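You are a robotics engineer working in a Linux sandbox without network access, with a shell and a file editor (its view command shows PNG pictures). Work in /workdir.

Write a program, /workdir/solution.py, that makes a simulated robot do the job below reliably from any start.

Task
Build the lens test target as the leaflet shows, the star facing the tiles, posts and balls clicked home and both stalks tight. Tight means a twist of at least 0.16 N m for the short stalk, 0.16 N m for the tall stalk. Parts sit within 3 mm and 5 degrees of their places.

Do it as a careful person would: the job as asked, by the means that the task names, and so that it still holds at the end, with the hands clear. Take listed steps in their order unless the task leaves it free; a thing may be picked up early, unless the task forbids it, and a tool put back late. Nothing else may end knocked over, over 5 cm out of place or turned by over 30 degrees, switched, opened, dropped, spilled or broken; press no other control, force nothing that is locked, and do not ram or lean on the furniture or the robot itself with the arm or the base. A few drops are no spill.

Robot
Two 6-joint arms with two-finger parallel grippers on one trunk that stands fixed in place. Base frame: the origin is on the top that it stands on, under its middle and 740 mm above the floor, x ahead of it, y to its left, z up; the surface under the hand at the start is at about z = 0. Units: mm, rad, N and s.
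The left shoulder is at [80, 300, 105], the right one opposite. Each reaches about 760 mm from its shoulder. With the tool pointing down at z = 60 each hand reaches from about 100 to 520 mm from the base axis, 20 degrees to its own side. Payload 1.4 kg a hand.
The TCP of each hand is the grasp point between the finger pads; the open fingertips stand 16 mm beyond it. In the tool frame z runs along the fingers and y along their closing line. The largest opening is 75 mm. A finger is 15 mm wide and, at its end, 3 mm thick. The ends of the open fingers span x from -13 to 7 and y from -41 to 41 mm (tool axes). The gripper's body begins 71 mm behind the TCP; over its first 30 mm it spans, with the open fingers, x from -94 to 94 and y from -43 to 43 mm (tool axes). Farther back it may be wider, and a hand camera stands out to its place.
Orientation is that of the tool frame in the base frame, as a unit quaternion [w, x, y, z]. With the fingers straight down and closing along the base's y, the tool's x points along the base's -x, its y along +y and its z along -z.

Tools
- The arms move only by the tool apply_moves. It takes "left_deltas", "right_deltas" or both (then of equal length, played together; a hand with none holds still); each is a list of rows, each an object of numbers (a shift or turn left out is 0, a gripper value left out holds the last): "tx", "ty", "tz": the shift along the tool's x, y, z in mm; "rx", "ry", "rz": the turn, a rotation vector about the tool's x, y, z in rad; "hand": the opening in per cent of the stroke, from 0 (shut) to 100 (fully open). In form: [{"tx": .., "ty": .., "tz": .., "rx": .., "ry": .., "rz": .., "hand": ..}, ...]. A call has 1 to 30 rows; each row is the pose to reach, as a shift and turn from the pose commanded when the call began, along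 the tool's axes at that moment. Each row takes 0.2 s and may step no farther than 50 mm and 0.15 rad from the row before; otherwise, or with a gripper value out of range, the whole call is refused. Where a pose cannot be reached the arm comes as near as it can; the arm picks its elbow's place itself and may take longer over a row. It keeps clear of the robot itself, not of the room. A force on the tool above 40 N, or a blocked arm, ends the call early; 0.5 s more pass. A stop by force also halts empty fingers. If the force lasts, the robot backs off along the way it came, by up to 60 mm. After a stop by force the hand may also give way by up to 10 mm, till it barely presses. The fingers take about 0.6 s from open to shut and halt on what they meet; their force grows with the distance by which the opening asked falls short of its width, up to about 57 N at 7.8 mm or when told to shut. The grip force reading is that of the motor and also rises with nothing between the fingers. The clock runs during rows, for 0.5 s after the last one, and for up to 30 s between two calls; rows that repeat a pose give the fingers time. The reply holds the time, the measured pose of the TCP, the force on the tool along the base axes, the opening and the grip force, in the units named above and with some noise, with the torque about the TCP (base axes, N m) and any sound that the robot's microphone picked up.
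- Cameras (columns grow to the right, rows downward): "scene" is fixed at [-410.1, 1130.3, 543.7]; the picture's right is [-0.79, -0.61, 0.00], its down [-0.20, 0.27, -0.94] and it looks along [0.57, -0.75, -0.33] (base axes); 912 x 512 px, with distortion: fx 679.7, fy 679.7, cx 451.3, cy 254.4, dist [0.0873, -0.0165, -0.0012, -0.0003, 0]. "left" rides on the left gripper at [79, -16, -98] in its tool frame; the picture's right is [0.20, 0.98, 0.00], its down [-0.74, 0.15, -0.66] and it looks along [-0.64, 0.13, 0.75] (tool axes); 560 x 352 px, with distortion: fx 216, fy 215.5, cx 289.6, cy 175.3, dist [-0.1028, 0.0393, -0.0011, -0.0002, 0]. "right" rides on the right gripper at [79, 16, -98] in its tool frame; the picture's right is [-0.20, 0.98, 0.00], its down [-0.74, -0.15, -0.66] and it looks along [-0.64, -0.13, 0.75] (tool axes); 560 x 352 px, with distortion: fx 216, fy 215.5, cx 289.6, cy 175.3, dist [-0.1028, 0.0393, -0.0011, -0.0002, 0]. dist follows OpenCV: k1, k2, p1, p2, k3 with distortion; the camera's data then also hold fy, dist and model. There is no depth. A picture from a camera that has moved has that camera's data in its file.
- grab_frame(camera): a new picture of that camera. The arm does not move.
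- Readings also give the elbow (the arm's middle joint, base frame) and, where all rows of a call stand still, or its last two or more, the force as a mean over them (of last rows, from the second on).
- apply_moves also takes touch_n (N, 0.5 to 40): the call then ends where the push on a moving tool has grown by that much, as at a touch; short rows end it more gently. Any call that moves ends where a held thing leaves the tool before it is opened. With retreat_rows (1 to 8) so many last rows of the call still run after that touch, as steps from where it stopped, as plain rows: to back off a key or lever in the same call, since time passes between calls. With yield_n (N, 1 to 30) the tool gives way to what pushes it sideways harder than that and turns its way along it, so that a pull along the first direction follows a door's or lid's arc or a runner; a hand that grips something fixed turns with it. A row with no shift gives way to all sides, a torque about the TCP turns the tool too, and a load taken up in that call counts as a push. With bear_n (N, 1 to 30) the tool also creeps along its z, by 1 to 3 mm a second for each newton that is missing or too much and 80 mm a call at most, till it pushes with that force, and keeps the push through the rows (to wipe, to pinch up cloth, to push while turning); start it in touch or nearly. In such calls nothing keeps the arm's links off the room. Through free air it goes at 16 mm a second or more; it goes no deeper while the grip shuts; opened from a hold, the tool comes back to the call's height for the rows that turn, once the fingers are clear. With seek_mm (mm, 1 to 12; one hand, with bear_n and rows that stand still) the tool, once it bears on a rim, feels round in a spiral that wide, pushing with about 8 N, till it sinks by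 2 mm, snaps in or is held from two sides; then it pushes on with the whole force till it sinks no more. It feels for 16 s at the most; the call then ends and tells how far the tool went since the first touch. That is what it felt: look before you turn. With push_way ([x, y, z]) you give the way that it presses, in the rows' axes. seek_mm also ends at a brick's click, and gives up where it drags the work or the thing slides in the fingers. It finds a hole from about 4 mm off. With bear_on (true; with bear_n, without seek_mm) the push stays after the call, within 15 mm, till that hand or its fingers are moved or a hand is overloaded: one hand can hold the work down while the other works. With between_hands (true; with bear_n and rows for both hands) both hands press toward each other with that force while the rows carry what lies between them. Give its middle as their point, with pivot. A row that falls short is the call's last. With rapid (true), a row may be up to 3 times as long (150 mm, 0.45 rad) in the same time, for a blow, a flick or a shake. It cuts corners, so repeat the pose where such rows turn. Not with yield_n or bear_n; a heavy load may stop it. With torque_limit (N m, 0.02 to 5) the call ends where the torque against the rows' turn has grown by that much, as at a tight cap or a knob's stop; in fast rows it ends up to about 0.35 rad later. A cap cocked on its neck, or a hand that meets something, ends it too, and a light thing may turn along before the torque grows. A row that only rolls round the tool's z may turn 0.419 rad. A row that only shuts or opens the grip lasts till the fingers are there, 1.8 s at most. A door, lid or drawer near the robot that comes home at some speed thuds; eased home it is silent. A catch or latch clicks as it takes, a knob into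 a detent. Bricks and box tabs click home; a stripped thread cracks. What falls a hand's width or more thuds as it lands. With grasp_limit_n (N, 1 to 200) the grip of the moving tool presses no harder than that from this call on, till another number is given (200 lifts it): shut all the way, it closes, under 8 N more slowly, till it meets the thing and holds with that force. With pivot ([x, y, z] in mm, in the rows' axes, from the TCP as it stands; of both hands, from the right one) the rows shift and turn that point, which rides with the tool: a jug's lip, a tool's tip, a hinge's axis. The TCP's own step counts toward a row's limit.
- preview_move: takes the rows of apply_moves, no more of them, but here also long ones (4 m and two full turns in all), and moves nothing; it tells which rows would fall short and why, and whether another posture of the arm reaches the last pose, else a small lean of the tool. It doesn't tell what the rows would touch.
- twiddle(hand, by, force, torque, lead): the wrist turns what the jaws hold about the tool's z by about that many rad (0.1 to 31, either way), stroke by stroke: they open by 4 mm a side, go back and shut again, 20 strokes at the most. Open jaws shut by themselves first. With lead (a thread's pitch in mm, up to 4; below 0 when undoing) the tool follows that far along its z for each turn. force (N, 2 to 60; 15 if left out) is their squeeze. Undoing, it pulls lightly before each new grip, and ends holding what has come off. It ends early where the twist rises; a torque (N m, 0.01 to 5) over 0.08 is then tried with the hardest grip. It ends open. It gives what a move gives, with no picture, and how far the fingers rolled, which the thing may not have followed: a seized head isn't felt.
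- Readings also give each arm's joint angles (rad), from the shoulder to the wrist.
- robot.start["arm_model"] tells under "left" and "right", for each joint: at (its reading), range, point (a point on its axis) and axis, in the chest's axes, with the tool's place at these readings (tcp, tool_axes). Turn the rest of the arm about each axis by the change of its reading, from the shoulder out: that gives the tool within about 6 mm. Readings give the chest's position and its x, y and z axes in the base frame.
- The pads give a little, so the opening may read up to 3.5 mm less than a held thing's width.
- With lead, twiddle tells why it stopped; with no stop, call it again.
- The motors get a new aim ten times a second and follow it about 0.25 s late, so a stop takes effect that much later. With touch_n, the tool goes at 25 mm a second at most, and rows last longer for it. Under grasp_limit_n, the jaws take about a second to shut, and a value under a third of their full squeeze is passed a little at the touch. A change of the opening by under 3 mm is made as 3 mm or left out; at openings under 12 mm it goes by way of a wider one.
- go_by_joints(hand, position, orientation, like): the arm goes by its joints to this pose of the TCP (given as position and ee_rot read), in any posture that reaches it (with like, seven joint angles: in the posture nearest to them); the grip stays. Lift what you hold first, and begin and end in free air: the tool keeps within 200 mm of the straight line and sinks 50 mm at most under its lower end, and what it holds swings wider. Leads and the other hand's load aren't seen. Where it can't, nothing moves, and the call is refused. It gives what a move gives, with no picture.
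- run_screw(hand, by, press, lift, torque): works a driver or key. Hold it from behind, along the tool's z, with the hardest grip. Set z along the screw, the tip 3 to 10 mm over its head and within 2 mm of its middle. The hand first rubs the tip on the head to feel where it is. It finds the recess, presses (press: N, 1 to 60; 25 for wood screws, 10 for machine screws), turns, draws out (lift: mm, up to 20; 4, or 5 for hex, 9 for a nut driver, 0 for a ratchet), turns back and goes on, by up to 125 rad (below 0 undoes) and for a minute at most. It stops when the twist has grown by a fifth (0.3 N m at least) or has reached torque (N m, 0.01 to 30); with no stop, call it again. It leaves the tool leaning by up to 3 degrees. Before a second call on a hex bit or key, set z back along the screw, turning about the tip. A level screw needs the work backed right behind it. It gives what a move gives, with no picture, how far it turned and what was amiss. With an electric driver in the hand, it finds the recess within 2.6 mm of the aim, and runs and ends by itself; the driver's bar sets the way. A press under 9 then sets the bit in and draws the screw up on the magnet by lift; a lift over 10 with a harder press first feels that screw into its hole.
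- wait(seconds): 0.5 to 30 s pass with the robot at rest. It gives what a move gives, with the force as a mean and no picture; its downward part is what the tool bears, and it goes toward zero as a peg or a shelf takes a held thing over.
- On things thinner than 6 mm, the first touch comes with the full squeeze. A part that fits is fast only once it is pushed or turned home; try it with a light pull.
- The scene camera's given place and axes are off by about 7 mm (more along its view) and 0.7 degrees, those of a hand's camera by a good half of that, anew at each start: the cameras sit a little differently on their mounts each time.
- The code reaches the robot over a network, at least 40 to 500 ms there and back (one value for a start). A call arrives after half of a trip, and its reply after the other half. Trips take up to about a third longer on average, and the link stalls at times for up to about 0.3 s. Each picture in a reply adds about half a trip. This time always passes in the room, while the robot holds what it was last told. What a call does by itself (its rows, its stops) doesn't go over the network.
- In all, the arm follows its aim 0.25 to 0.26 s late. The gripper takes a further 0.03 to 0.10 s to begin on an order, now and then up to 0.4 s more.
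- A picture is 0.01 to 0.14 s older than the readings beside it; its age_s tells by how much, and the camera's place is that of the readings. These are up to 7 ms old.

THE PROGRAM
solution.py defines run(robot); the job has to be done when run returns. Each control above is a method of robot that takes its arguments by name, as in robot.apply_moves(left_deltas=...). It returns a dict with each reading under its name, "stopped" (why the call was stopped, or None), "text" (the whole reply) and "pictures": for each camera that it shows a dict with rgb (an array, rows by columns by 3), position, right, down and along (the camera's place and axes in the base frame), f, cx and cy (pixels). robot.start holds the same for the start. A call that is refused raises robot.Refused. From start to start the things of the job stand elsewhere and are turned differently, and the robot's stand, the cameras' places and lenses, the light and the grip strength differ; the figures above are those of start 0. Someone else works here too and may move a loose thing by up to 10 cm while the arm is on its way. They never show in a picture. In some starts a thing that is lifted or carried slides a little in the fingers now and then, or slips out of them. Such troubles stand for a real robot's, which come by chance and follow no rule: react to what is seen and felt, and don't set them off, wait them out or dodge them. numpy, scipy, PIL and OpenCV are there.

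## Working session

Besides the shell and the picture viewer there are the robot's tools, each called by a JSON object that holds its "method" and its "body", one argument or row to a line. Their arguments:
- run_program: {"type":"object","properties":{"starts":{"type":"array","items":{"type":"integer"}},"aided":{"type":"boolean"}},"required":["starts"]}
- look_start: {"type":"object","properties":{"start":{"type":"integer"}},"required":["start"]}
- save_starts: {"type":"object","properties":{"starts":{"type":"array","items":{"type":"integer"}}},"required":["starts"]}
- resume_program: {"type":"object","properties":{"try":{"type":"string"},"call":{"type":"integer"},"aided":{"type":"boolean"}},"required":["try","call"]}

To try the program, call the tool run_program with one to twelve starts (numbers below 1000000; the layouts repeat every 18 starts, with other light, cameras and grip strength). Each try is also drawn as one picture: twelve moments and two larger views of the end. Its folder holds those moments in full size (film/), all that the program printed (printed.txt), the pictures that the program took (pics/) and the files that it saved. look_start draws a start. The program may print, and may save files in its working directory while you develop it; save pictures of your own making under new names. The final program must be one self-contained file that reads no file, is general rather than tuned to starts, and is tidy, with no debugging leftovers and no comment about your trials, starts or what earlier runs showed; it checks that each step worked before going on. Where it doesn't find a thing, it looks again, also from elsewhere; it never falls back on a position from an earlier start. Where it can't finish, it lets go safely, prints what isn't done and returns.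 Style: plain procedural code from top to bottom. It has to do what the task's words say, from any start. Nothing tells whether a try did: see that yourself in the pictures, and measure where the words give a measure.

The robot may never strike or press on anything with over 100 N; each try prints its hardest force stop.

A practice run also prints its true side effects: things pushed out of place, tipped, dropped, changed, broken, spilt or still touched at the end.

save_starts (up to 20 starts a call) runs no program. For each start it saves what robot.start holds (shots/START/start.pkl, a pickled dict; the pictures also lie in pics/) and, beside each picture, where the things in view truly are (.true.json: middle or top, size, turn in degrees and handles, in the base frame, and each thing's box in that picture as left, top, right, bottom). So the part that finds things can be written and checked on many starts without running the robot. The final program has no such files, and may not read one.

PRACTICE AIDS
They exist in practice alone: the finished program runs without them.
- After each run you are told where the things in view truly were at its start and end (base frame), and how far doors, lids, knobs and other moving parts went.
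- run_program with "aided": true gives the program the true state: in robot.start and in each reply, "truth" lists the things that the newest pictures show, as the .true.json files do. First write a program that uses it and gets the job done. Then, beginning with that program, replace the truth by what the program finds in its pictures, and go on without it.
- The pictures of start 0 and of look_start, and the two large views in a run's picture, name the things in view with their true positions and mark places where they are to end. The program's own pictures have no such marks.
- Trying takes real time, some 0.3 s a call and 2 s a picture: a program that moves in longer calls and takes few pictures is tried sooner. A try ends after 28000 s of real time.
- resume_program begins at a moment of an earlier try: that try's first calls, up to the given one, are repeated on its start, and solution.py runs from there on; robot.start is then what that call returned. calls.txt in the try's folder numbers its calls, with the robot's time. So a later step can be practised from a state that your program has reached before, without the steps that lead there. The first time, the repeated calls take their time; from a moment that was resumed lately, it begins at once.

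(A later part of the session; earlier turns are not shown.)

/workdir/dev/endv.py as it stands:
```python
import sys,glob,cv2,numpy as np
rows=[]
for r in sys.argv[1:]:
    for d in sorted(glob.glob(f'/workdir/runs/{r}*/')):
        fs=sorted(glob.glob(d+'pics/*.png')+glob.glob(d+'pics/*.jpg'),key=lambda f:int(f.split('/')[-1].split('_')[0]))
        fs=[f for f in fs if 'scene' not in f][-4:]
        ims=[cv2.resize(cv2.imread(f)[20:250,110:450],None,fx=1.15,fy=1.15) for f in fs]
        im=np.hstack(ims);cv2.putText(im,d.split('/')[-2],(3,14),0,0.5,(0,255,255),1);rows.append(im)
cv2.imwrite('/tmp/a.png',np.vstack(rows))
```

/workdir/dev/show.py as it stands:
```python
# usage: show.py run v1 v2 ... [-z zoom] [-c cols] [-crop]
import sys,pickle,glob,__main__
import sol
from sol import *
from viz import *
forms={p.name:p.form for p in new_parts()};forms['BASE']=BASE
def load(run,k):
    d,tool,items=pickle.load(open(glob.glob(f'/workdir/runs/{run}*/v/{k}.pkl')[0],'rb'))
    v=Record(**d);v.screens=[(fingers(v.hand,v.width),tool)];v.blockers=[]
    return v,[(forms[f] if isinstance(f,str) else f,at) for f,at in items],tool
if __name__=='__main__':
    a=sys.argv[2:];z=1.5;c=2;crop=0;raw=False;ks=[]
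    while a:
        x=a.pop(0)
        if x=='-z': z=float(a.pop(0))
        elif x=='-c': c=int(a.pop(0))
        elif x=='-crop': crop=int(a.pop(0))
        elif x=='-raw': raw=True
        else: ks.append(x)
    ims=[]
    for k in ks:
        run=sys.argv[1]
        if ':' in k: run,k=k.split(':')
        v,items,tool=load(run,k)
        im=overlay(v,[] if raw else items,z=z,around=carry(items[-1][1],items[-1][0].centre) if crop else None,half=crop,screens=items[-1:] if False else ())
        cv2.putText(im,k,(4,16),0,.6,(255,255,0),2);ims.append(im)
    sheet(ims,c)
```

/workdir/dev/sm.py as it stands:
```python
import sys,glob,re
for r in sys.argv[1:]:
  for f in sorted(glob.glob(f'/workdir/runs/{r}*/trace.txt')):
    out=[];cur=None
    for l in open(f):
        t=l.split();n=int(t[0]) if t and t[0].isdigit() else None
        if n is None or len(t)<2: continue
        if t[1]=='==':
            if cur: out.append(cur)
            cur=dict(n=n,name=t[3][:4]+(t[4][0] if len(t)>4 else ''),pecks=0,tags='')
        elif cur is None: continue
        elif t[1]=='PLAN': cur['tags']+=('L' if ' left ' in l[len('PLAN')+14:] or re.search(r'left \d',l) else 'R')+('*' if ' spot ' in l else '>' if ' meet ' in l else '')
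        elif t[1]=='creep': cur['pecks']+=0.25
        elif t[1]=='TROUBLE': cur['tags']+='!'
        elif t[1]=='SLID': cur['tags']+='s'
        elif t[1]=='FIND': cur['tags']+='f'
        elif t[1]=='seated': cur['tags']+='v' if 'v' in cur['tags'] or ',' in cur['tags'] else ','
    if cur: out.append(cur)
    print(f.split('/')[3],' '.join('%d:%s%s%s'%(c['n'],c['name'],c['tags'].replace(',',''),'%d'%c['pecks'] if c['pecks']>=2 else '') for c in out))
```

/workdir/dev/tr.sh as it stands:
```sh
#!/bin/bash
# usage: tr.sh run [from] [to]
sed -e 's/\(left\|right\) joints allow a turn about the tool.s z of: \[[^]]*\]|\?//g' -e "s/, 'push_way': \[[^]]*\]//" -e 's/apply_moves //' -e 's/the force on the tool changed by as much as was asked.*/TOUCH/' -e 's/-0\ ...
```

{"method": "run_program", "body": {
  "starts": [55,56,57,41,42,43]
}}

```text
start 55: the program ran to its end; ended at 1935 s after 905 calls; force stops 0; side effects: none; picture: runs/033_start55/film.png
truly, at the start (base frame, mm): target base middle [380.0, -20.0, 24.0], turned -90.0 degrees; white tile middle [421.0, 333.0, 17.0], turned 170.0 degrees; grey tile middle [229.0, 356.0, 17.0], turned 113.0 degrees; black tile middle [525.0, 250.0, 14.0], turned 174.0 degrees; teal tile middle [261.0, 168.0, 17.0], turned -76.0 degrees; purple tile middle [486.0, 181.0, 17.0], turned 60.0 degrees; yellow tile middle [265.0, 224.0, 17.0], turned -94.0 degrees; red tile middle [354.0, 236.0, 17.0], turned -151.0 degrees; green tile middle [201.0, 152.0, 17.0], turned 133.0 degrees; blue tile middle [438.0, 406.0, 15.0], turned 47.0 degrees; star chart middle [482.0, -290.0, 59.0], turned -90.0 degrees; orange rail middle [219.0, -100.0, 14.0], turned -88.0 degrees; focus ramp middle [341.0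, -393.0, 42.0], turned 104.0 degrees; grooved post middle [420.0, -220.0, 74.0], turned -90.0 degrees; grooved post middle [420.0, -282.0, 74.0], turned -89.0 degrees; short stalk middle [345.0, -220.0, 35.0], turned -90.0 degrees
truly, at the end (base frame, mm): target base middle [380.0, -20.0, 24.0], turned -90.0 degrees; white tile middle [398.0, 26.0, 30.0], turned 90.0 degrees; grey tile middle [398.0, -20.0, 30.0], turned -90.0 degrees; black tile middle [398.0, -65.0, 30.0], turned -180.0 degrees; teal tile middle [352.0, 26.0, 30.0], turned 179.0 degrees; purple tile middle [352.0, -20.0, 30.0], turned 179.0 degrees; yellow tile middle [352.0, -66.0, 30.0], turned 0.0 degrees; red tile middle [306.0, 26.0, 30.0], turned 90.0 degrees; green tile middle [306.0, -20.0, 30.0], turned 90.0 degrees; blue tile middle [306.0, -66.0, 30.0], turned 0.0 degrees; star chart middle [460.0, -20.0, 93.0], turned -90.0 degrees; orange rail middle [460.0, -19.0, 152.0], turned -90.0 degrees; focus ramp middle [345.0, -134.0, 55.0], turned -90.0 degrees; grooved post middle [460.0, 65.0, 94.0], turned -89.0 degrees; grooved post middle [460.0, -105.0, 94.0], turned -90.0 degrees; short stalk middle [312.0, 93.0, 55.0], turned 144.0 degrees
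While working on the black tile: the black tile is not where it was.
While working on the black tile: the black tile is not where it was.
While working on the short stalk: the short stalk is not where it was.
While working on the short stalk: the short stalk is not where it was.
The short stalk took a twist of 0.33 N m.
The tall stalk took a twist of 0.40 N m.
While working on the grey ball: the fingers did not get the grey ball.
The lens test target is built.

start 56: the program ran to its end; ended at 1630 s after 925 calls; force stops 0; side effects: none; picture: runs/033_start56/film.png
truly, at the start (base frame, mm): target base middle [380.0, -270.0, 24.0], turned -90.0 degrees; white tile middle [331.0, -84.0, 17.0], turned -70.0 degrees; grey tile middle [225.0, 95.0, 17.0], turned -42.0 degrees; black tile middle [357.0, -12.0, 17.0], turned 107.0 degrees; teal tile middle [224.0, -78.0, 17.0], turned 163.0 degrees; purple tile middle [499.0, -56.0, 17.0], turned -105.0 degrees; yellow tile middle [243.0, 42.0, 17.0], turned 25.0 degrees; red tile middle [231.0, -133.0, 17.0], turned 154.0 degrees; green tile middle [443.0, 139.0, 17.0], turned -62.0 degrees; blue tile middle [407.0, 1.0, 17.0], turned 140.0 degrees; star chart middle [482.0, -540.0, 59.0], turned -90.0 degrees; orange rail middle [184.0, -280.0, 13.0], turned 115.0 degrees; focus ramp middle [339.0, -650.0, 42.0], turned -178.0 degrees; grooved post middle [420.0, -470.0, 74.0], turned -90.0 degrees; grooved post middle [420.0, -535.0, 74.0], turned -90.0 degrees; short stalk middle [345.0, -470.0, 35.0], turned -90.0 degrees
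truly, at the end (base frame, mm): target base middle [380.0, -270.0, 24.0], turned -90.0 degrees; white tile middle [399.0, -224.0, 30.0], turned 0.0 degrees; grey tile middle [399.0, -270.0, 30.0], turned -90.0 degrees; black tile middle [399.0, -316.0, 30.0], turned 90.0 degrees; teal tile middle [353.0, -224.0, 30.0], turned -180.0 degrees; purple tile middle [353.0, -270.0, 30.0], turned 0.0 degrees; yellow tile middle [352.0, -316.0, 30.0], turned -90.0 degrees; red tile middle [307.0, -224.0, 30.0], turned -90.0 degrees; green tile middle [307.0, -270.0, 30.0], turned -89.0 degrees; blue tile middle [307.0, -316.0, 30.0], turned 90.0 degrees; star chart middle [460.0, -271.0, 93.0], turned -90.0 degrees; orange rail middle [460.0, -270.0, 152.0], turned 90.0 degrees; focus ramp middle [345.0, -384.0, 55.0], turned -90.0 degrees; grooved post middle [461.0, -185.0, 94.0], turned -89.0 degrees; grooved post middle [460.0, -355.0, 94.0], turned -89.0 degrees; short stalk middle [313.0, -157.0, 55.0], turned 94.0 degrees
While working on the rail: the rail is not where it was.
The short stalk took a twist of 0.33 N m.
The tall stalk took a twist of 0.42 N m.
While working on the mirror ball: the mirror ball is not where it was.
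While working on the mirror ball: the mirror ball is not where it was.
The lens test target is built.

start 57: the program ran to its end; ended at 1566 s after 814 calls; force stops 0; side effects: none; picture: runs/033_start57/film.png
truly, at the start (base frame, mm): target base middle [380.0, 130.0, 24.0], turned -90.0 degrees; white tile middle [494.0, 440.0, 17.0], turned 69.0 degrees; grey tile middle [240.0, 445.0, 17.0], turned -98.0 degrees; black tile middle [403.0, 453.0, 17.0], turned 167.0 degrees; teal tile middle [481.0, 514.0, 17.0], turned -101.0 degrees; purple tile middle [378.0, 337.0, 17.0], turned 79.0 degrees; yellow tile middle [127.0, 403.0, 9.0], turned -90.0 degrees; red tile middle [329.0, 335.0, 17.0], turned 101.0 degrees; green tile middle [274.0, 337.0, 17.0], turned 164.0 degrees; blue tile middle [414.0, 514.0, 17.0], turned -116.0 degrees; star chart middle [482.0, -140.0, 59.0], turned -90.0 degrees; orange rail middle [179.0, 152.0, 12.0], turned -60.0 degrees; focus ramp middle [350.0, -277.0, 42.0], turned 69.0 degrees; grooved post middle [420.0, -70.0, 74.0], turned -90.0 degrees; grooved post middle [420.0, -135.0, 74.0], turned -90.0 degrees; short stalk middle [345.0, -70.0, 35.0], turned -90.0 degrees
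truly, at the end (base frame, mm): target base middle [381.0, 130.0, 24.0], turned -90.0 degrees; white tile middle [399.0, 176.0, 30.0], turned -1.0 degrees; grey tile middle [399.0, 130.0, 30.0], turned 180.0 degrees; black tile middle [399.0, 84.0, 30.0], turned 0.0 degrees; teal tile middle [353.0, 176.0, 30.0], turned 179.0 degrees; purple tile middle [353.0, 130.0, 30.0], turned 90.0 degrees; yellow tile middle [353.0, 84.0, 30.0], turned -90.0 degrees; red tile middle [307.0, 176.0, 30.0], turned 90.0 degrees; green tile middle [307.0, 130.0, 30.0], turned 90.0 degrees; blue tile middle [307.0, 84.0, 30.0], turned -90.0 degrees; star chart middle [461.0, 129.0, 93.0], turned -90.0 degrees; orange rail middle [461.0, 130.0, 152.0], turned 90.0 degrees; focus ramp middle [346.0, 16.0, 55.0], turned -90.0 degrees; grooved post middle [461.0, 215.0, 94.0], turned -90.0 degrees; grooved post middle [460.0, 45.0, 94.0], turned -91.0 degrees; short stalk middle [313.0, 243.0, 55.0], turned -39.0 degrees
While working on the red tile: the red tile is not where it was.
The short stalk took a twist of 0.39 N m.
The tall stalk took a twist of 0.26 N m.
While working on the grey ball: the grey ball is not where it was.
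While working on the grey ball: the grey ball is not where it was.
While working on the grey ball: the grey ball is not where it was.
The lens test target is built.

start 41: the program ran to its end; ended at 1390 s after 856 calls; force stops 0; side effects: none; picture: runs/033_start41/film.png
truly, at the start (base frame, mm): target base middle [380.0, 30.0, 24.0], turned -90.0 degrees; white tile middle [505.0, 424.0, 17.0], turned -108.0 degrees; grey tile middle [223.0, 254.0, 17.0], turned -27.0 degrees; black tile middle [238.0, 174.0, 17.0], turned 178.0 degrees; teal tile middle [513.0, 369.0, 17.0], turned 149.0 degrees; purple tile middle [443.0, 213.0, 17.0], turned -59.0 degrees; yellow tile middle [290.0, 255.0, 17.0], turned 170.0 degrees; red tile middle [363.0, 416.0, 17.0], turned 8.0 degrees; green tile middle [506.0, 288.0, 17.0], turned -105.0 degrees; blue tile middle [361.0, 329.0, 17.0], turned -133.0 degrees; star chart middle [482.0, -240.0, 59.0], turned -90.0 degrees; orange rail middle [200.0, 9.0, 14.0], turned -123.0 degrees; focus ramp middle [343.0, -325.0, 42.0], turned 88.0 degrees; grooved post middle [420.0, -170.0, 74.0], turned -90.0 degrees; grooved post middle [420.0, -235.0, 74.0], turned -90.0 degrees; short stalk middle [345.0, -170.0, 35.0], turned -90.0 degrees
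truly, at the end (base frame, mm): target base middle [380.0, 30.0, 24.0], turned -90.0 degrees; white tile middle [398.0, 76.0, 30.0], turned 90.0 degrees; grey tile middle [398.0, 30.0, 30.0], turned 0.0 degrees; black tile middle [398.0, -16.0, 30.0], turned -179.0 degrees; teal tile middle [352.0, 77.0, 30.0], turned 90.0 degrees; purple tile middle [352.0, 31.0, 30.0], turned -90.0 degrees; yellow tile middle [352.0, -16.0, 30.0], turned -90.0 degrees; red tile middle [306.0, 76.0, 30.0], turned 0.0 degrees; green tile middle [306.0, 30.0, 30.0], turned -180.0 degrees; blue tile middle [306.0, -16.0, 30.0], turned -180.0 degrees; star chart middle [460.0, 29.0, 93.0], turned -90.0 degrees; orange rail middle [460.0, 31.0, 152.0], turned -90.0 degrees; focus ramp middle [345.0, -84.0, 55.0], turned -90.0 degrees; grooved post middle [460.0, 115.0, 94.0], turned -90.0 degrees; grooved post middle [460.0, -55.0, 94.0], turned -89.0 degrees; short stalk middle [312.0, 143.0, 55.0], turned 60.0 degrees
The short stalk took a twist of 0.39 N m.
The tall stalk took a twist of 0.51 N m.
The lens test target is built.

start 42: the program ran to its end; ended at 1373 s after 832 calls; force stops 0; side effects: none; picture: runs/033_start42/film.png
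truly, at the start (base frame, mm): target base middle [380.0, 30.0, 24.0], turned -90.0 degrees; white tile middle [364.0, 223.0, 17.0], turned -95.0 degrees; grey tile middle [252.0, 386.0, 17.0], turned -82.0 degrees; black tile middle [394.0, 370.0, 17.0], turned -167.0 degrees; teal tile middle [240.0, 240.0, 17.0], turned -98.0 degrees; purple tile middle [457.0, 217.0, 17.0], turned -83.0 degrees; red tile middle [444.0, 368.0, 17.0], turned -47.0 degrees; green tile middle [481.0, 304.0, 17.0], turned -10.0 degrees; blue tile middle [499.0, 416.0, 17.0], turned -23.0 degrees; star chart middle [482.0, -240.0, 59.0], turned -90.0 degrees; orange rail middle [172.0, -29.0, 11.0], turned 101.0 degrees; focus ramp middle [361.0, -395.0, 42.0], turned 133.0 degrees; grooved post middle [420.0, -170.0, 74.0], turned -90.0 degrees; grooved post middle [420.0, -235.0, 74.0], turned -90.0 degrees; short stalk middle [339.0, -192.0, 18.0], turned -31.0 degrees; tall stalk middle [345.0, -245.0, 53.0], turned -90.0 degrees
truly, at the end (base frame, mm): target base middle [380.0, 30.0, 24.0], turned -90.0 degrees; white tile middle [398.0, 76.0, 30.0], turned -180.0 degrees; grey tile middle [398.0, 30.0, 30.0], turned -180.0 degrees; black tile middle [398.0, -16.0, 30.0], turned 90.0 degrees; teal tile middle [352.0, 76.0, 30.0], turned 180.0 degrees; purple tile middle [352.0, 30.0, 30.0], turned -90.0 degrees; yellow tile middle [352.0, -16.0, 30.0], turned 90.0 degrees; red tile middle [306.0, 76.0, 30.0], turned -90.0 degrees; green tile middle [307.0, 30.0, 30.0], turned -90.0 degrees; blue tile middle [306.0, -16.0, 30.0], turned 0.0 degrees; star chart middle [460.0, 29.0, 93.0], turned -90.0 degrees; orange rail middle [460.0, 30.0, 152.0], turned 90.0 degrees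; focus ramp middle [345.0, -84.0, 55.0], turned -90.0 degrees; grooved post middle [460.0, 115.0, 94.0], turned -90.0 degrees; grooved post middle [460.0, -55.0, 94.0], turned -89.0 degrees; short stalk middle [312.0, 143.0, 55.0], turned 40.0 degrees
The short stalk took a twist of 0.33 N m.
The tall stalk took a twist of 0.56 N m.
The lens test target is built.

start 43: the program ran to its end; ended at 1397 s after 725 calls; force stops 0; side effects: none; picture: runs/033_start43/film.png
truly, at the start (base frame, mm): target base middle [330.0, 80.0, 24.0], turned -90.0 degrees; white tile middle [161.0, 213.0, 17.0], turned -142.0 degrees; grey tile middle [270.0, 480.0, 17.0], turned 96.0 degrees; black tile middle [436.0, 349.0, 17.0], turned 162.0 degrees; teal tile middle [246.0, 265.0, 17.0], turned -151.0 degrees; purple tile middle [375.0, 285.0, 17.0], turned -100.0 degrees; yellow tile middle [204.0, 397.0, 17.0], turned 23.0 degrees; red tile middle [331.0, 442.0, 17.0], turned 179.0 degrees; green tile middle [344.0, 378.0, 17.0], turned 27.0 degrees; blue tile middle [300.0, 285.0, 17.0], turned -79.0 degrees; star chart middle [432.0, -190.0, 59.0], turned -90.0 degrees; orange rail middle [151.0, 69.0, 14.0], turned 126.0 degrees; focus ramp middle [266.0, -301.0, 42.0], turned -80.0 degrees; grooved post middle [370.0, -120.0, 74.0], turned -90.0 degrees; grooved post middle [370.0, -185.0, 74.0], turned -90.0 degrees; mirror ball middle [21.0, -131.0, 17.0], turned 163.0 degrees
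truly, at the end (base frame, mm): target base middle [330.0, 80.0, 24.0], turned -90.0 degrees; white tile middle [348.0, 126.0, 30.0], turned 89.0 degrees; grey tile middle [348.0, 80.0, 30.0], turned 0.0 degrees; black tile middle [348.0, 34.0, 30.0], turned 0.0 degrees; teal tile middle [302.0, 126.0, 30.0], turned 89.0 degrees; purple tile middle [302.0, 80.0, 30.0], turned -90.0 degrees; yellow tile middle [302.0, 34.0, 30.0], turned 90.0 degrees; red tile middle [256.0, 126.0, 30.0], turned 90.0 degrees; green tile middle [256.0, 80.0, 30.0], turned 0.0 degrees; blue tile middle [257.0, 34.0, 30.0], turned -90.0 degrees; star chart middle [409.0, 81.0, 93.0], turned -90.0 degrees; orange rail middle [411.0, 81.0, 152.0], turned 90.0 degrees; focus ramp middle [295.0, -34.0, 55.0], turned -90.0 degrees; grooved post middle [410.0, 165.0, 94.0], turned -90.0 degrees; grooved post middle [410.0, -5.0, 94.0], turned -89.0 degrees; short stalk middle [262.0, 193.0, 55.0], turned 3.0 degrees
The short stalk took a twist of 0.34 N m.
The tall stalk took a twist of 0.35 N m.
The lens test target is built.
```

```bash
cd /workdir/dev; export OMP_NUM_THREADS=1; cp -r ../src ../src_033; python3 sm.py 033 | cut -c1-520; python3 endv.py 033; python3 bs.py 33; grep -h "heard" ../runs/033*/trace.txt | grep -o "heard: [a-z ,]*" | sort | uniq -c; grep -h "twists" ../runs/033*/trace.txt | cut -c1-120
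```

```text
033_start41 82:blactL 101:greytL 122:whittL 145:yelltL 166:purptL 186:tealtL 207:bluetL 226:greetL 248:redtL 268:righpR 294:leftpL2 329:starcR>7 427:railR 455:rampR* 470:rampR 498:shorsL* 517:shorsL2 608:tallsR> 764:mirrbR 804:greybRvvvvvvvvvvvv 856:end
033_start42 83:blactL 102:greytL 121:whittL 140:yelltL 160:purptL 179:tealtL 198:bluetL 219:greetL 239:redtL 260:righpR 286:leftpL 315:starcR>9 427:railL2 461:rampR 488:shorsR>ss 584:tallsL* 601:tallsL 737:mirrbR2 782:greybRvvvvvvvvvvvv 832:end
033_start43 81:blactL 103:greytL 122:whittL 141:yelltL 161:purptL 180:tealtL 199:bluetL 218:greetL 237:redtL 257:righpR 283:leftpL 310:starcR 343:railL 371:rampR 397:shorsR> 491:tallsR> 627:mirrbR* 643:mirrbR 679:greybLvvvvvvvvvvvv 725:end
033_start55 79:blactL! 81:blactfL! 92:blactfL 122:greytL 143:whittL 164:yelltL 187:purptL 209:tealtL 229:bluetL 249:greetL 270:redtL 290:righpRs2 323:leftpR 351:starcR> 404:railR 435:rampR* 450:rampR 477:shorsL* 495:shorsL! 497:shorsfL! 509:shorsfL 600:tallsR>2 749:mirrbRsss5 824:greybL! 841:greybfRvvvvvvvvvvvv 905:end
033_start56 84:blactR 105:greytR 125:whittR 144:yelltR 163:purptR 183:tealtR 202:bluetR 221:greetR2 252:redtR 273:righpRs 297:leftpR 325:starcR>5 408:railR>! 413:railfR> 462:rampR 490:shorsR2 585:tallsR2 713:mirrbffR! 795:mirrbfR! 804:mirrbfR* 830:mirrbL 868:greybRvvvvvvvvvvvv2 925:end
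033_start57 82:blactLv 111:greytL 132:whittL 151:yelltL 171:purptL 192:tealtL 213:bluetL 234:greetL 253:redtL! 256:redtfL 284:righpR 311:leftpL 339:starcR 371:railL 399:rampR* 415:rampR 442:shorsL 525:tallsR> 682:mirrbR 720:greybL! 722:greybfL! 739:greybfR! 752:greybfLsvvvvvvvvvvvv 814:end
033_start41 mirror tries 2 slid 0 snap 1 wit el 21 d 188 own el 5 az diff 99 toolz -0.51 right v 168
033_start41 grey b tries 2 slid 0 snap 1 wit el 21 d 242 own el 14 az diff 97 toolz -0.65 right v 182
033_start42 mirror tries 3 slid 0 snap 1 wit el 22 d 234 own el 15 az diff 70 toolz -0.66 right v 167
033_start42 grey b tries 2 slid 0 snap 1 wit el 20 d 246 own el 15 az diff 113 toolz -0.65 right v 185
033_start43 mirror tries 2 slid 0 snap 1 wit el 26 d 233 own el 6 az diff 111 toolz -0.51 right v 139
033_start43 grey b tries 2 slid 0 snap 1 wit el 26 d 230 own el 84 az diff 154 toolz -0.77 left v 153
033_start55 mirror tries 6 slid 3 snap 1 wit el 22 d 209 own el 58 az diff 109 toolz -0.33 right v 154
033_start55 grey b tries 2 slid 0 snap 1 wit el 24 d 216 own el 16 az diff 107 toolz -0.65 right v 185
033_start56 mirror tries 2 slid 0 snap 1 wit el 21 d 204 own el 6 az diff 114 toolz -0.51 left v 173
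033_start56 grey b tries 3 slid 0 snap 1 wit el 22 d 230 own el -5 az diff 103 toolz -0.36 right v 187
033_start57 mirror tries 2 slid 0 snap 1 wit el 22 d 192 own el 15 az diff 113 toolz -0.64 right v 142
033_start57 grey b tries 2 slid 1 snap 1 wit el 28 d 193 own el 65 az diff 154 toolz -0.35 left v 159
     24 heard: snap
607 twists 0.04 [26.0 29.0 30.0 29.0 39.0]
763 twists 0.07 [19.3 27.3 25.3 25.3 30.3 51.3]
583 twists 0.04 [26.7 23.7 24.7 25.7 32.7]
731 twists 0.05 [20.0 28.0 18.0 28.0 13.0 19.0 19.0]
736 twists 0.05 [56.0]
490 twists -0.00 [20.0 27.0 34.0]
626 twists 0.02 [22.7 22.7 34.7]
599 twists 0.04 [17.7 20.7 24.7 31.7 32.7]
748 twists 0.03 [22.0 40.0]
584 twists 0.03 [12.7 11.7 23.7 27.7 31.7 30.7 32.7]
712 twists 0.03 [14.7 20.7 28.7 25.7 29.7 28.7 41.7]
524 twists 0.04 [20.0 26.0 29.0 29.0 39.0]
681 twists 0.06 [26.3 24.3 26.3 22.3 19.3 19.3 10.3]
```

View /tmp/a.png

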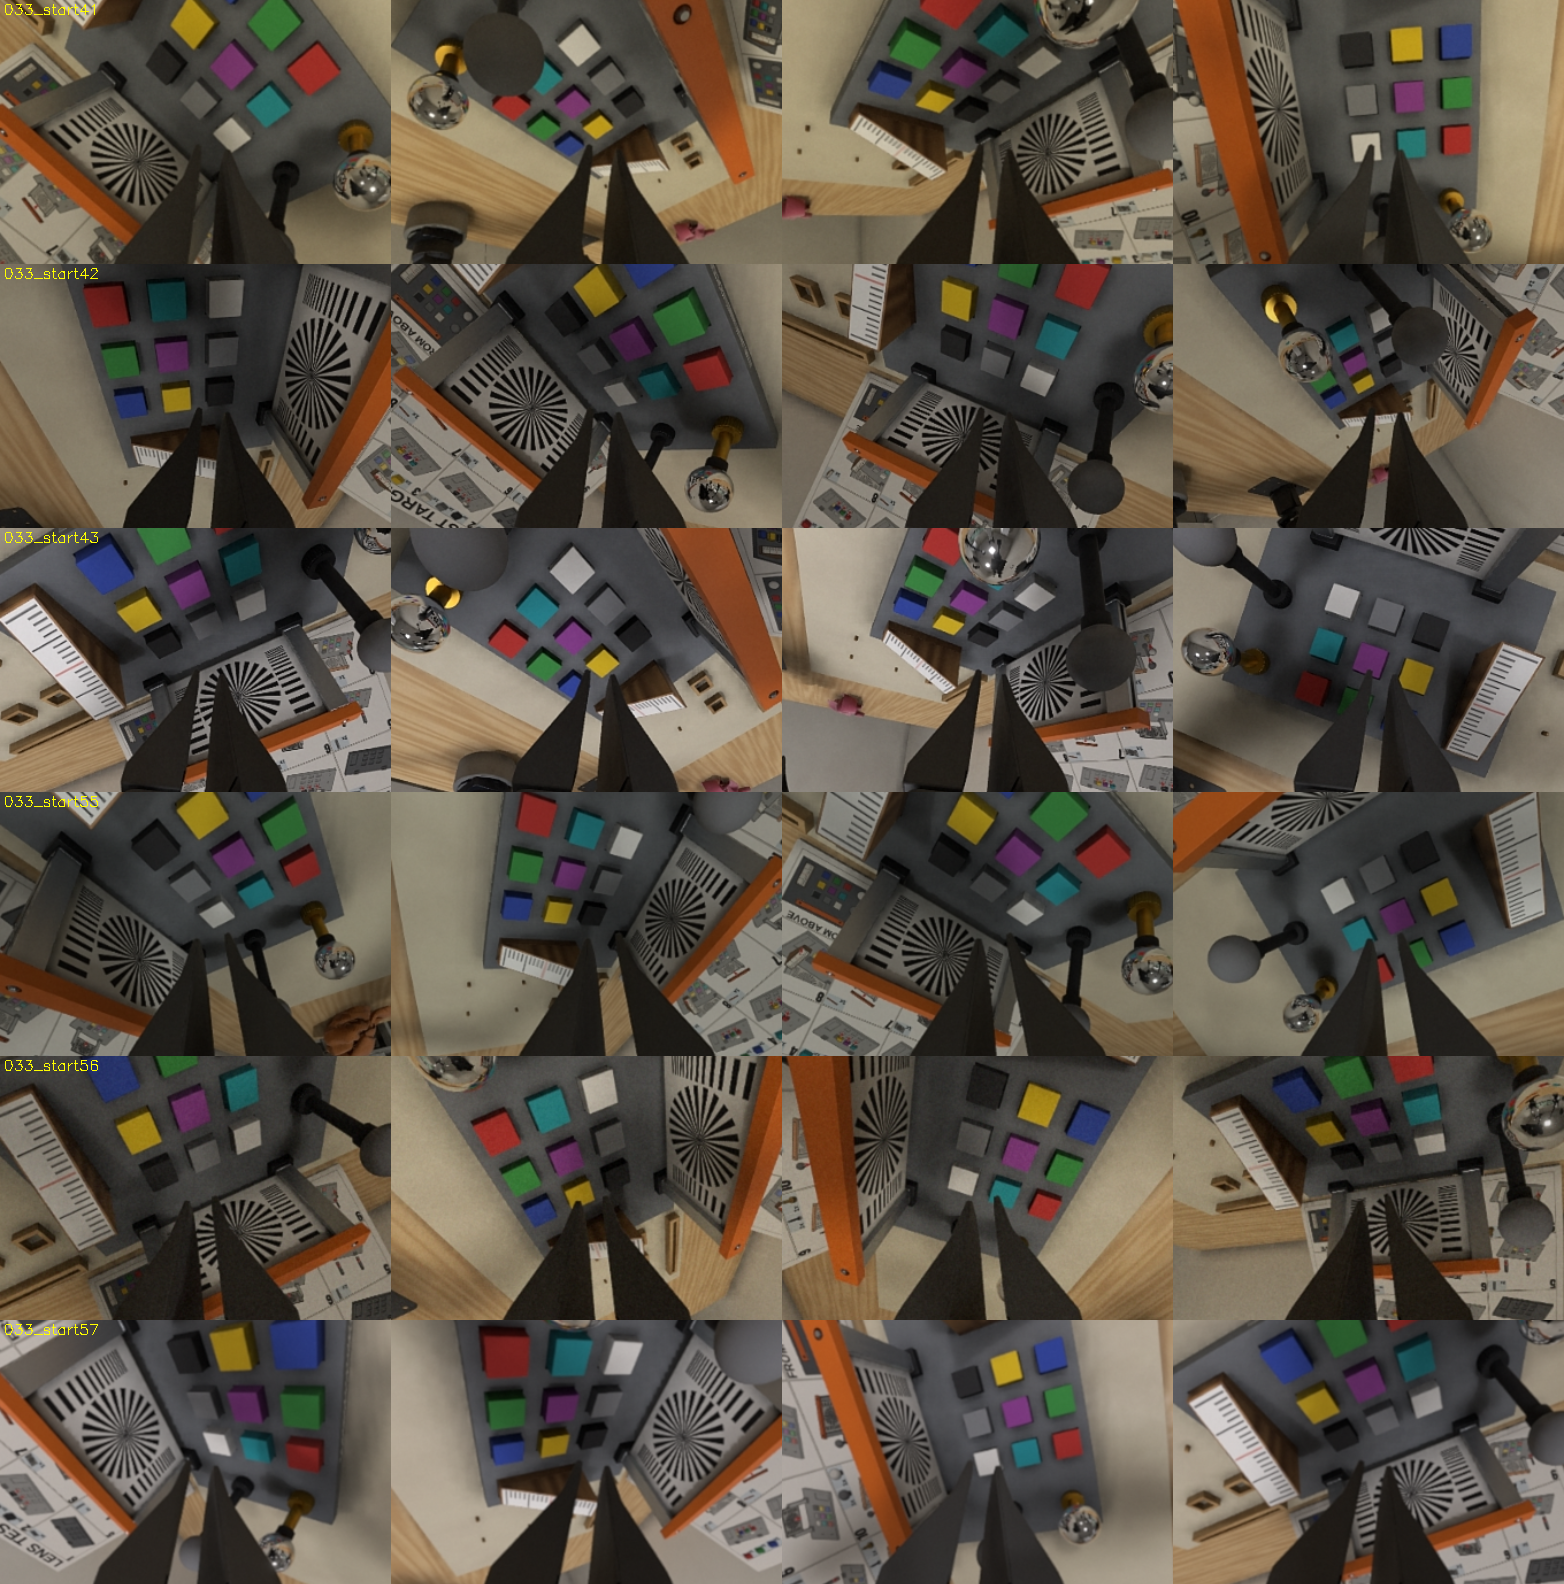

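```bash
cd /workdir/dev; export OMP_NUM_THREADS=1; f(){ W=200 ./tr.sh $1 $2 $3 | grep -v "settle\|creep\|saved" | cut -c1-170; echo; }; f 033_start55 79 106; f 033_start55 477 515;  f 033_start55 824 860; f 033_start56 713 835; f 033_start57 720 770; grep "found" ../runs/033_start5[567]/trace.txt | grep "ball\|black" | cut -c1-120 | head -30
```

```text
79 again black tile 0.38 [2.8 0.3 -10.9 1.1 -8.4 1.0]
79 again grey tile 0.66 [0.5 -0.1 0.1 0.1 -1.1 -0.1]
79 again white tile 0.60 [-0.1 -0.5 -0.4 0.8 -0.9 0.1]
79 again yellow tile 0.80 [0 0.2 -0.6 0.2 -0.1 0.1]
79 again purple tile 0.82 [0 0.2 -1.0 0.6 -0.9 -0.2]
79 again teal tile 0.80 [-0.2 0.8 -0.6 0.7 -0.8 0.1]
79 again blue tile 0.74 [-0.1 -0.1 -0.9 -0.5 0.2 0.1]
79 again green tile 0.85 [-0.2 0.6 0.3 0.6 -0.2 -0.1]
79 again red tile 0.84 [0 1.1 -1.2 0.2 -0.6 -0.1]
79 again rail 0.71 [0.2 1.2 -1.9 0.1 -1.4 -0.1]
79 again ramp 0.57 [0.1 0.4 -4.5 0.1 0.5 0.1]
79 again short stalk 0.48 [-0.3 0.2 -0.1 0.2 0.3 0]
79 again tall stalk 0.59 [0.0 0.8 -1.0 -0.2 0.1 0.1]
79 again mirror ball 0.41 [-0.9 0.2 -2.6 0 -0.3 0.5]
79 again grey ball 0.69 [-0.1 -0.3 -0.9 -0.2 0 -0.1]
79 PLAN black tile left 2.51 direct [-4.5 0 25.5] [0.3 0 -0.9]
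81 spot black tile 0.14 0.30 [0.2 0.5 0.3 -0.1 0.1 -2.7] <v1>
81 TROUBLE black tile the black tile is not where it was
90 FIND black tile 0 4 [514.3 255.2 11.4]
90 PLAN black tile left 0.98 direct [0.0 -4.7 24.5] [0 0.3 -0.9]
92 spot black tile 0.17 0.35 [2.6 -3.6 1.0 -0.1 -0.5 -1.2] <v2>
92 TROUBLE black tile the black tile is not where it was
102 FIND black tile 0 4 [511.0 255.8 5.8]
102 PLAN black tile left 2.36 direct [7.5 0 23.4] [-0.6 0 -0.8]
104 spot black tile 0.55 0.83 [0.8 -1.5 0 -0.3 0.9 0] <v3>
106    > {'touch_n': 12} F [-8.0 1.2 -0.3] w 44.00 

477 base 0.66 227 [-0.6 -0.1 -0.3 -0.1 -0.1 0] <v116>
477 base 0.67 142 [0.6 0.7 0 0.2 0 0] <v117>
477 seated ramp 0.86 349 free 0.81 <v118>
477 miss ramp [0.3 0.3 -0.3 1.8 0.2 0.5]
477 PLAN short stalk left 4.68 spot [-3.0 5.1 41.4] [0.3 -0.6 -0.8]
477 get clear 2
481 spot short stalk 0.41 0.71 [-1.1 -0.4 -0.4 0.2 0.1 0] <v119>
483    > {'touch_n': 12} F [-4.1 7.0 -0.9] w 29.10 
487 far 0.39 [0.6 -1.0 -11.5 -6.6 -3.8 -0.1]
487 in hand 0.76 77 [0.6 0 0.2 0.2 -0.6 0] free 0.78 [0.8 -0.1 0.1 -0.1 -1.1 0] <v120>
490 far 0.36 [-0.7 -3.8 -7.0 10.1 -5.5 0.2]
490 in hand 0.73 77 [0.1 -0.1 0 0.1 -0.2 0] free 0.74 [0.1 -0.2 0 0.4 -0.3 0.1] <v121>
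492 over [0.7 -0.4 -0.3 -0.1 -0.2 0.2] F [0.8 -1.3 6.5] -> 1.83
495 PLAN short stalk left 01 direct [0.9 0.5 36.9] [0.0 0 -1.0]
497 spot short stalk 0.17 0.62 [-0.2 -1.6 0.2 0.1 0.4 0] <v122>
497 TROUBLE short stalk the short stalk is not where it was
507 FIND short stalk 0 4 [468.1 432.4 0]
507 PLAN short stalk left 04 direct [0.5 -0.9 36.9] [0.0 0 -1.0]
509 spot short stalk 0.16 0.71 [0.1 0.5 0.1 -0.2 0 0] <v123>
509 TROUBLE short stalk the short stalk is not where it was

824 PLAN grey ball left 7.49 direct [-5.0 0.3 33.9] [0.6 0 -0.8]
826 spot grey ball 0.25 0.68 [-1.1 0.1 -1.1 -0.2 0.2 -1.3] <v179>
827    > {} F [-2.3 7.4 -1.6] w 53.80 left hand out of reach, approached as far as the arm can: row 2 (row 2: the arm would meet the other arm; short by 11.0 mm and 017 r
828    > {} F [-1.7 7.4 -1.0] w 53.80 left hand out of reach, approached as far as the arm can: row 1 (row 1: the arm would meet the other arm; short by 8.0 mm and 017 ra
829    > {} F [-1.7 6.2 -0.5] w 53.80 left hand out of reach, approached as far as the arm can: row 1 (row 1: the arm would meet the other arm; short by 7.0 mm and 017 ra
830    > {} F [-1.5 5.1 -0.9] w 53.80 left hand out of reach, approached as far as the arm can: row 1 (row 1: the arm would meet the other arm; short by 6.0 mm and 017 ra
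831    > {} F [-0.3 5.9 0.2] w 53.80 left hand out of reach, approached as far as the arm can: row 1 (row 1: the arm would meet the other arm; short by 7.0 mm and 017 rad
832    > {} F [-1.3 4.1 -0.3] w 53.80 left hand out of reach, approached as far as the arm can: row 1 (row 1: the arm would meet the other arm; short by 7.0 mm and 017 ra
833    > {'touch_n': 12} F [-2.4 10.1 -0.7] w 53.80 left hand out of reach, approached as far as the arm can: row 1 (row 1: the arm would meet the other arm; short by 5.0
834    > {} F [-1.3 6.5 -0.6] w 53.80 left hand out of reach, approached as far as the arm can: row 1 (row 1: the arm would meet the other arm; short by 11.0 mm and 0 rad
835    > {} F [-1.3 5.3 -1.2] w 53.80 left hand out of reach, approached as far as the arm can: row 1 (row 1: the arm would meet the other arm; short by 12.0 mm and 0 rad
836    > {} F [-0.3 5.3 -0.4] w 53.80 left hand out of reach, approached as far as the arm can: row 1 (row 1: the arm would meet the other arm; short by 10.0 mm and 0 rad
837    > {} F [-0.3 4.7 -0.3] w 53.80 left hand out of reach, approached as far as the arm can: row 1 (row 1: the arm would meet the other arm; short by 10.0 mm and 0 rad
838    > {} F [-0.9 4.6 -0.7] w 53.80 left hand out of reach, approached as far as the arm can: row 1 (row 1: the arm would meet the other arm; short by 10.0 mm and 0 rad
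841 TROUBLE grey ball the fingers did not get the grey ball
854 FIND grey ball 0 4 [169.5 -296.7 13.0]
854 PLAN grey ball right 8.84 direct [-7.5 0.5 31.4] [0.8 0 -0.6]
859 spot grey ball 0.56 0.81 [-0.2 -1.4 -0.6 0 -0.3 1.2] <v180>

753 FIND mirror ball 0 17 False
793 FIND mirror ball 1 17 [16.1 -485.3 13.0]
793 PLAN mirror ball right 0.43 direct [-3.3 0 28.8] [0.6 0 -0.8]
795 spot mirror ball 04 0.20 [0.1 3.6 0 0.3 0 -1.4] <v163>
795 TROUBLE mirror ball the mirror ball is not where it was
802 FIND mirror ball 0 3 [55.5 -506.5 7.1]
802 PLAN mirror ball right 0.95 direct [-2.4 0 29.7] [0.8 0 -0.6]
804 spot mirror ball 0.15 0.32 [-0.1 1.5 -0.1 0 0 0] <v164>
804 TROUBLE mirror ball the mirror ball is not where it was
814 FIND mirror ball 0 4 [55.5 -506.9 13.0]
814 PLAN mirror ball right 8.43 spot [-4.0 0 27.4] [1.0 0 0]
816 spot mirror ball 0.41 0.73 [0.3 1.6 -0.4 -0.1 0.2 -0.9] <v165>
819    > {'touch_n': 12} F [-0.4 -0.3 2.4] w 53.60 
822 far 0.72 [0.0 -0.8 -0.3 -1.1 0.1 0.6]
822 in hand 0.70 59 [0.1 -0.5 0 -0.2 0 0.2] free 0.72 [0.0 -0.8 -0.3 -1.1 0 0.6] <v166>
825 far 0.85 [7.6 1.1 -13.8 0.3 -34.0 -2.7]
825 in hand 0.83 59 [-0.2 0 -0.3 0 0.2 0.2] free 0.84 [-0.6 0 -0.5 0 1.2 0.3] <v167>
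827 over [-0.4 -1.2 -1.7 0 -0.1 0.3] F [0.2 -0.8 0.2] -> -1.66
830 PLAN mirror ball left 0.76 direct [-4.0 0 27.5] [0.9 0 -0.5]
834 spot mirror ball 0.37 0.66 [0.2 0.8 -0.9 -0.1 0 0.3] <v168>

720 PLAN grey ball left 1.75 direct [-3.0 0 29.3] [0.9 0 -0.5]
722 spot grey ball 0.12 0.79 [-0.9 -1.2 -0.1 -0.5 0 -0.3] <v151>
722 TROUBLE grey ball the grey ball is not where it was
734 FIND grey ball 0 4 [148.3 -62.3 26.3]
734 PLAN grey ball left 5.70 direct [-3.0 0 29.3] [0.9 0 -0.5]
739 spot grey ball 0.12 0.79 [-0.8 -2.0 -0.5 -0.7 0 -0.3] <v152>
739 TROUBLE grey ball the grey ball is not where it was
750 FIND grey ball 0 4 [146.3 -61.4 21.4]
750 PLAN grey ball right 2.88 direct [-4.1 0 26.1] [1.0 0 -0.2]
752 spot grey ball 0.15 0.28 [1.5 -1.9 0.1 0 -0.1 -1.1] <v153>
752 TROUBLE grey ball the grey ball is not where it was
761 FIND grey ball 0 4 [144.6 -61.1 22.5]
761 PLAN grey ball left 6.02 direct [-3.4 0 28.7] [0.9 0 -0.3]
766 spot grey ball 0.24 0.66 [1.9 -3.5 -0.3 0 0.9 4.9] <v154>
768    > {'touch_n': 12} F [-0.9 3.7 0.6] w 53.60 

../runs/033_start55/trace.txt:51 found black tile 0.41 [515.7 255.7 2.4]
../runs/033_start55/trace.txt:51 found mirror ball 0.48 [307.7 -222.0 17.3]
../runs/033_start55/trace.txt:51 found grey ball 0.60 [169.6 -296.8 12.1]
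../runs/033_start55/trace.txt:90 found black tile 0.31 [514.3 255.2 2.1]
../runs/033_start55/trace.txt:102 found black tile 0.57 [511.0 255.8 4.9]
../runs/033_start55/trace.txt:854 found grey ball 0.59 [169.4 -296.7 13.2]
../runs/033_start56/trace.txt:51 found black tile 0.73 [363.6 -8.5 4.6]
../runs/033_start56/trace.txt:51 found mirror ball 0.16 [274.4 -498.4 19.3]
../runs/033_start56/trace.txt:51 found grey ball 0.58 [274.5 -498.4 19.3]
../runs/033_start56/trace.txt:84 found mirror ball 0.05 [485.4 731.2 15.8]
../runs/033_start56/trace.txt:753 found mirror ball 0.06 [236.1 669.9 14.5]
../runs/033_start56/trace.txt:793 found mirror ball 0.26 [16.0 -485.3 3.6]
../runs/033_start56/trace.txt:802 found mirror ball 0.28 [55.5 -506.5 7.8]
../runs/033_start56/trace.txt:814 found mirror ball 0.51 [55.5 -507.0 10.3]
../runs/033_start57/trace.txt:51 found black tile 0.76 [395.4 457.5 5.4]
../runs/033_start57/trace.txt:51 found mirror ball 0.42 [200.4 -127.6 17.9]
../runs/033_start57/trace.txt:51 found grey ball 0.51 [147.5 -64.5 16.7]
../runs/033_start57/trace.txt:734 found grey ball 0.53 [148.3 -62.3 26.1]
../runs/033_start57/trace.txt:750 found grey ball 0.37 [146.3 -61.4 20.2]
../runs/033_start57/trace.txt:761 found grey ball 0.41 [144.6 -61.1 20.7]
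```

```bash
cd /workdir; ls; wc -l src/*; diff -rq src src_033; cat dev/cfg.json
```

```text
dev
pics
runs
shots
solution.py
src
src_028
src_030
src_032
src_033
src_bak1
start0
survey.py
   211 src/10_geometry.py
   145 src/20_solids.py
    34 src/30_shapes.py
   100 src/32_parts.py
   138 src/40_vision.py
    25 src/50_calibration.py
   113 src/55_clearance.py
   223 src/60_motion.py
   107 src/70_survey.py
   152 src/72_base.py
   183 src/74_search.py
   131 src/76_find.py
   248 src/80_plan.py
   114 src/82_hold.py
   119 src/84_take.py
   205 src/86_put.py
    99 src/88_finish.py
   106 src/90_run.py
  2453 total
{}
```

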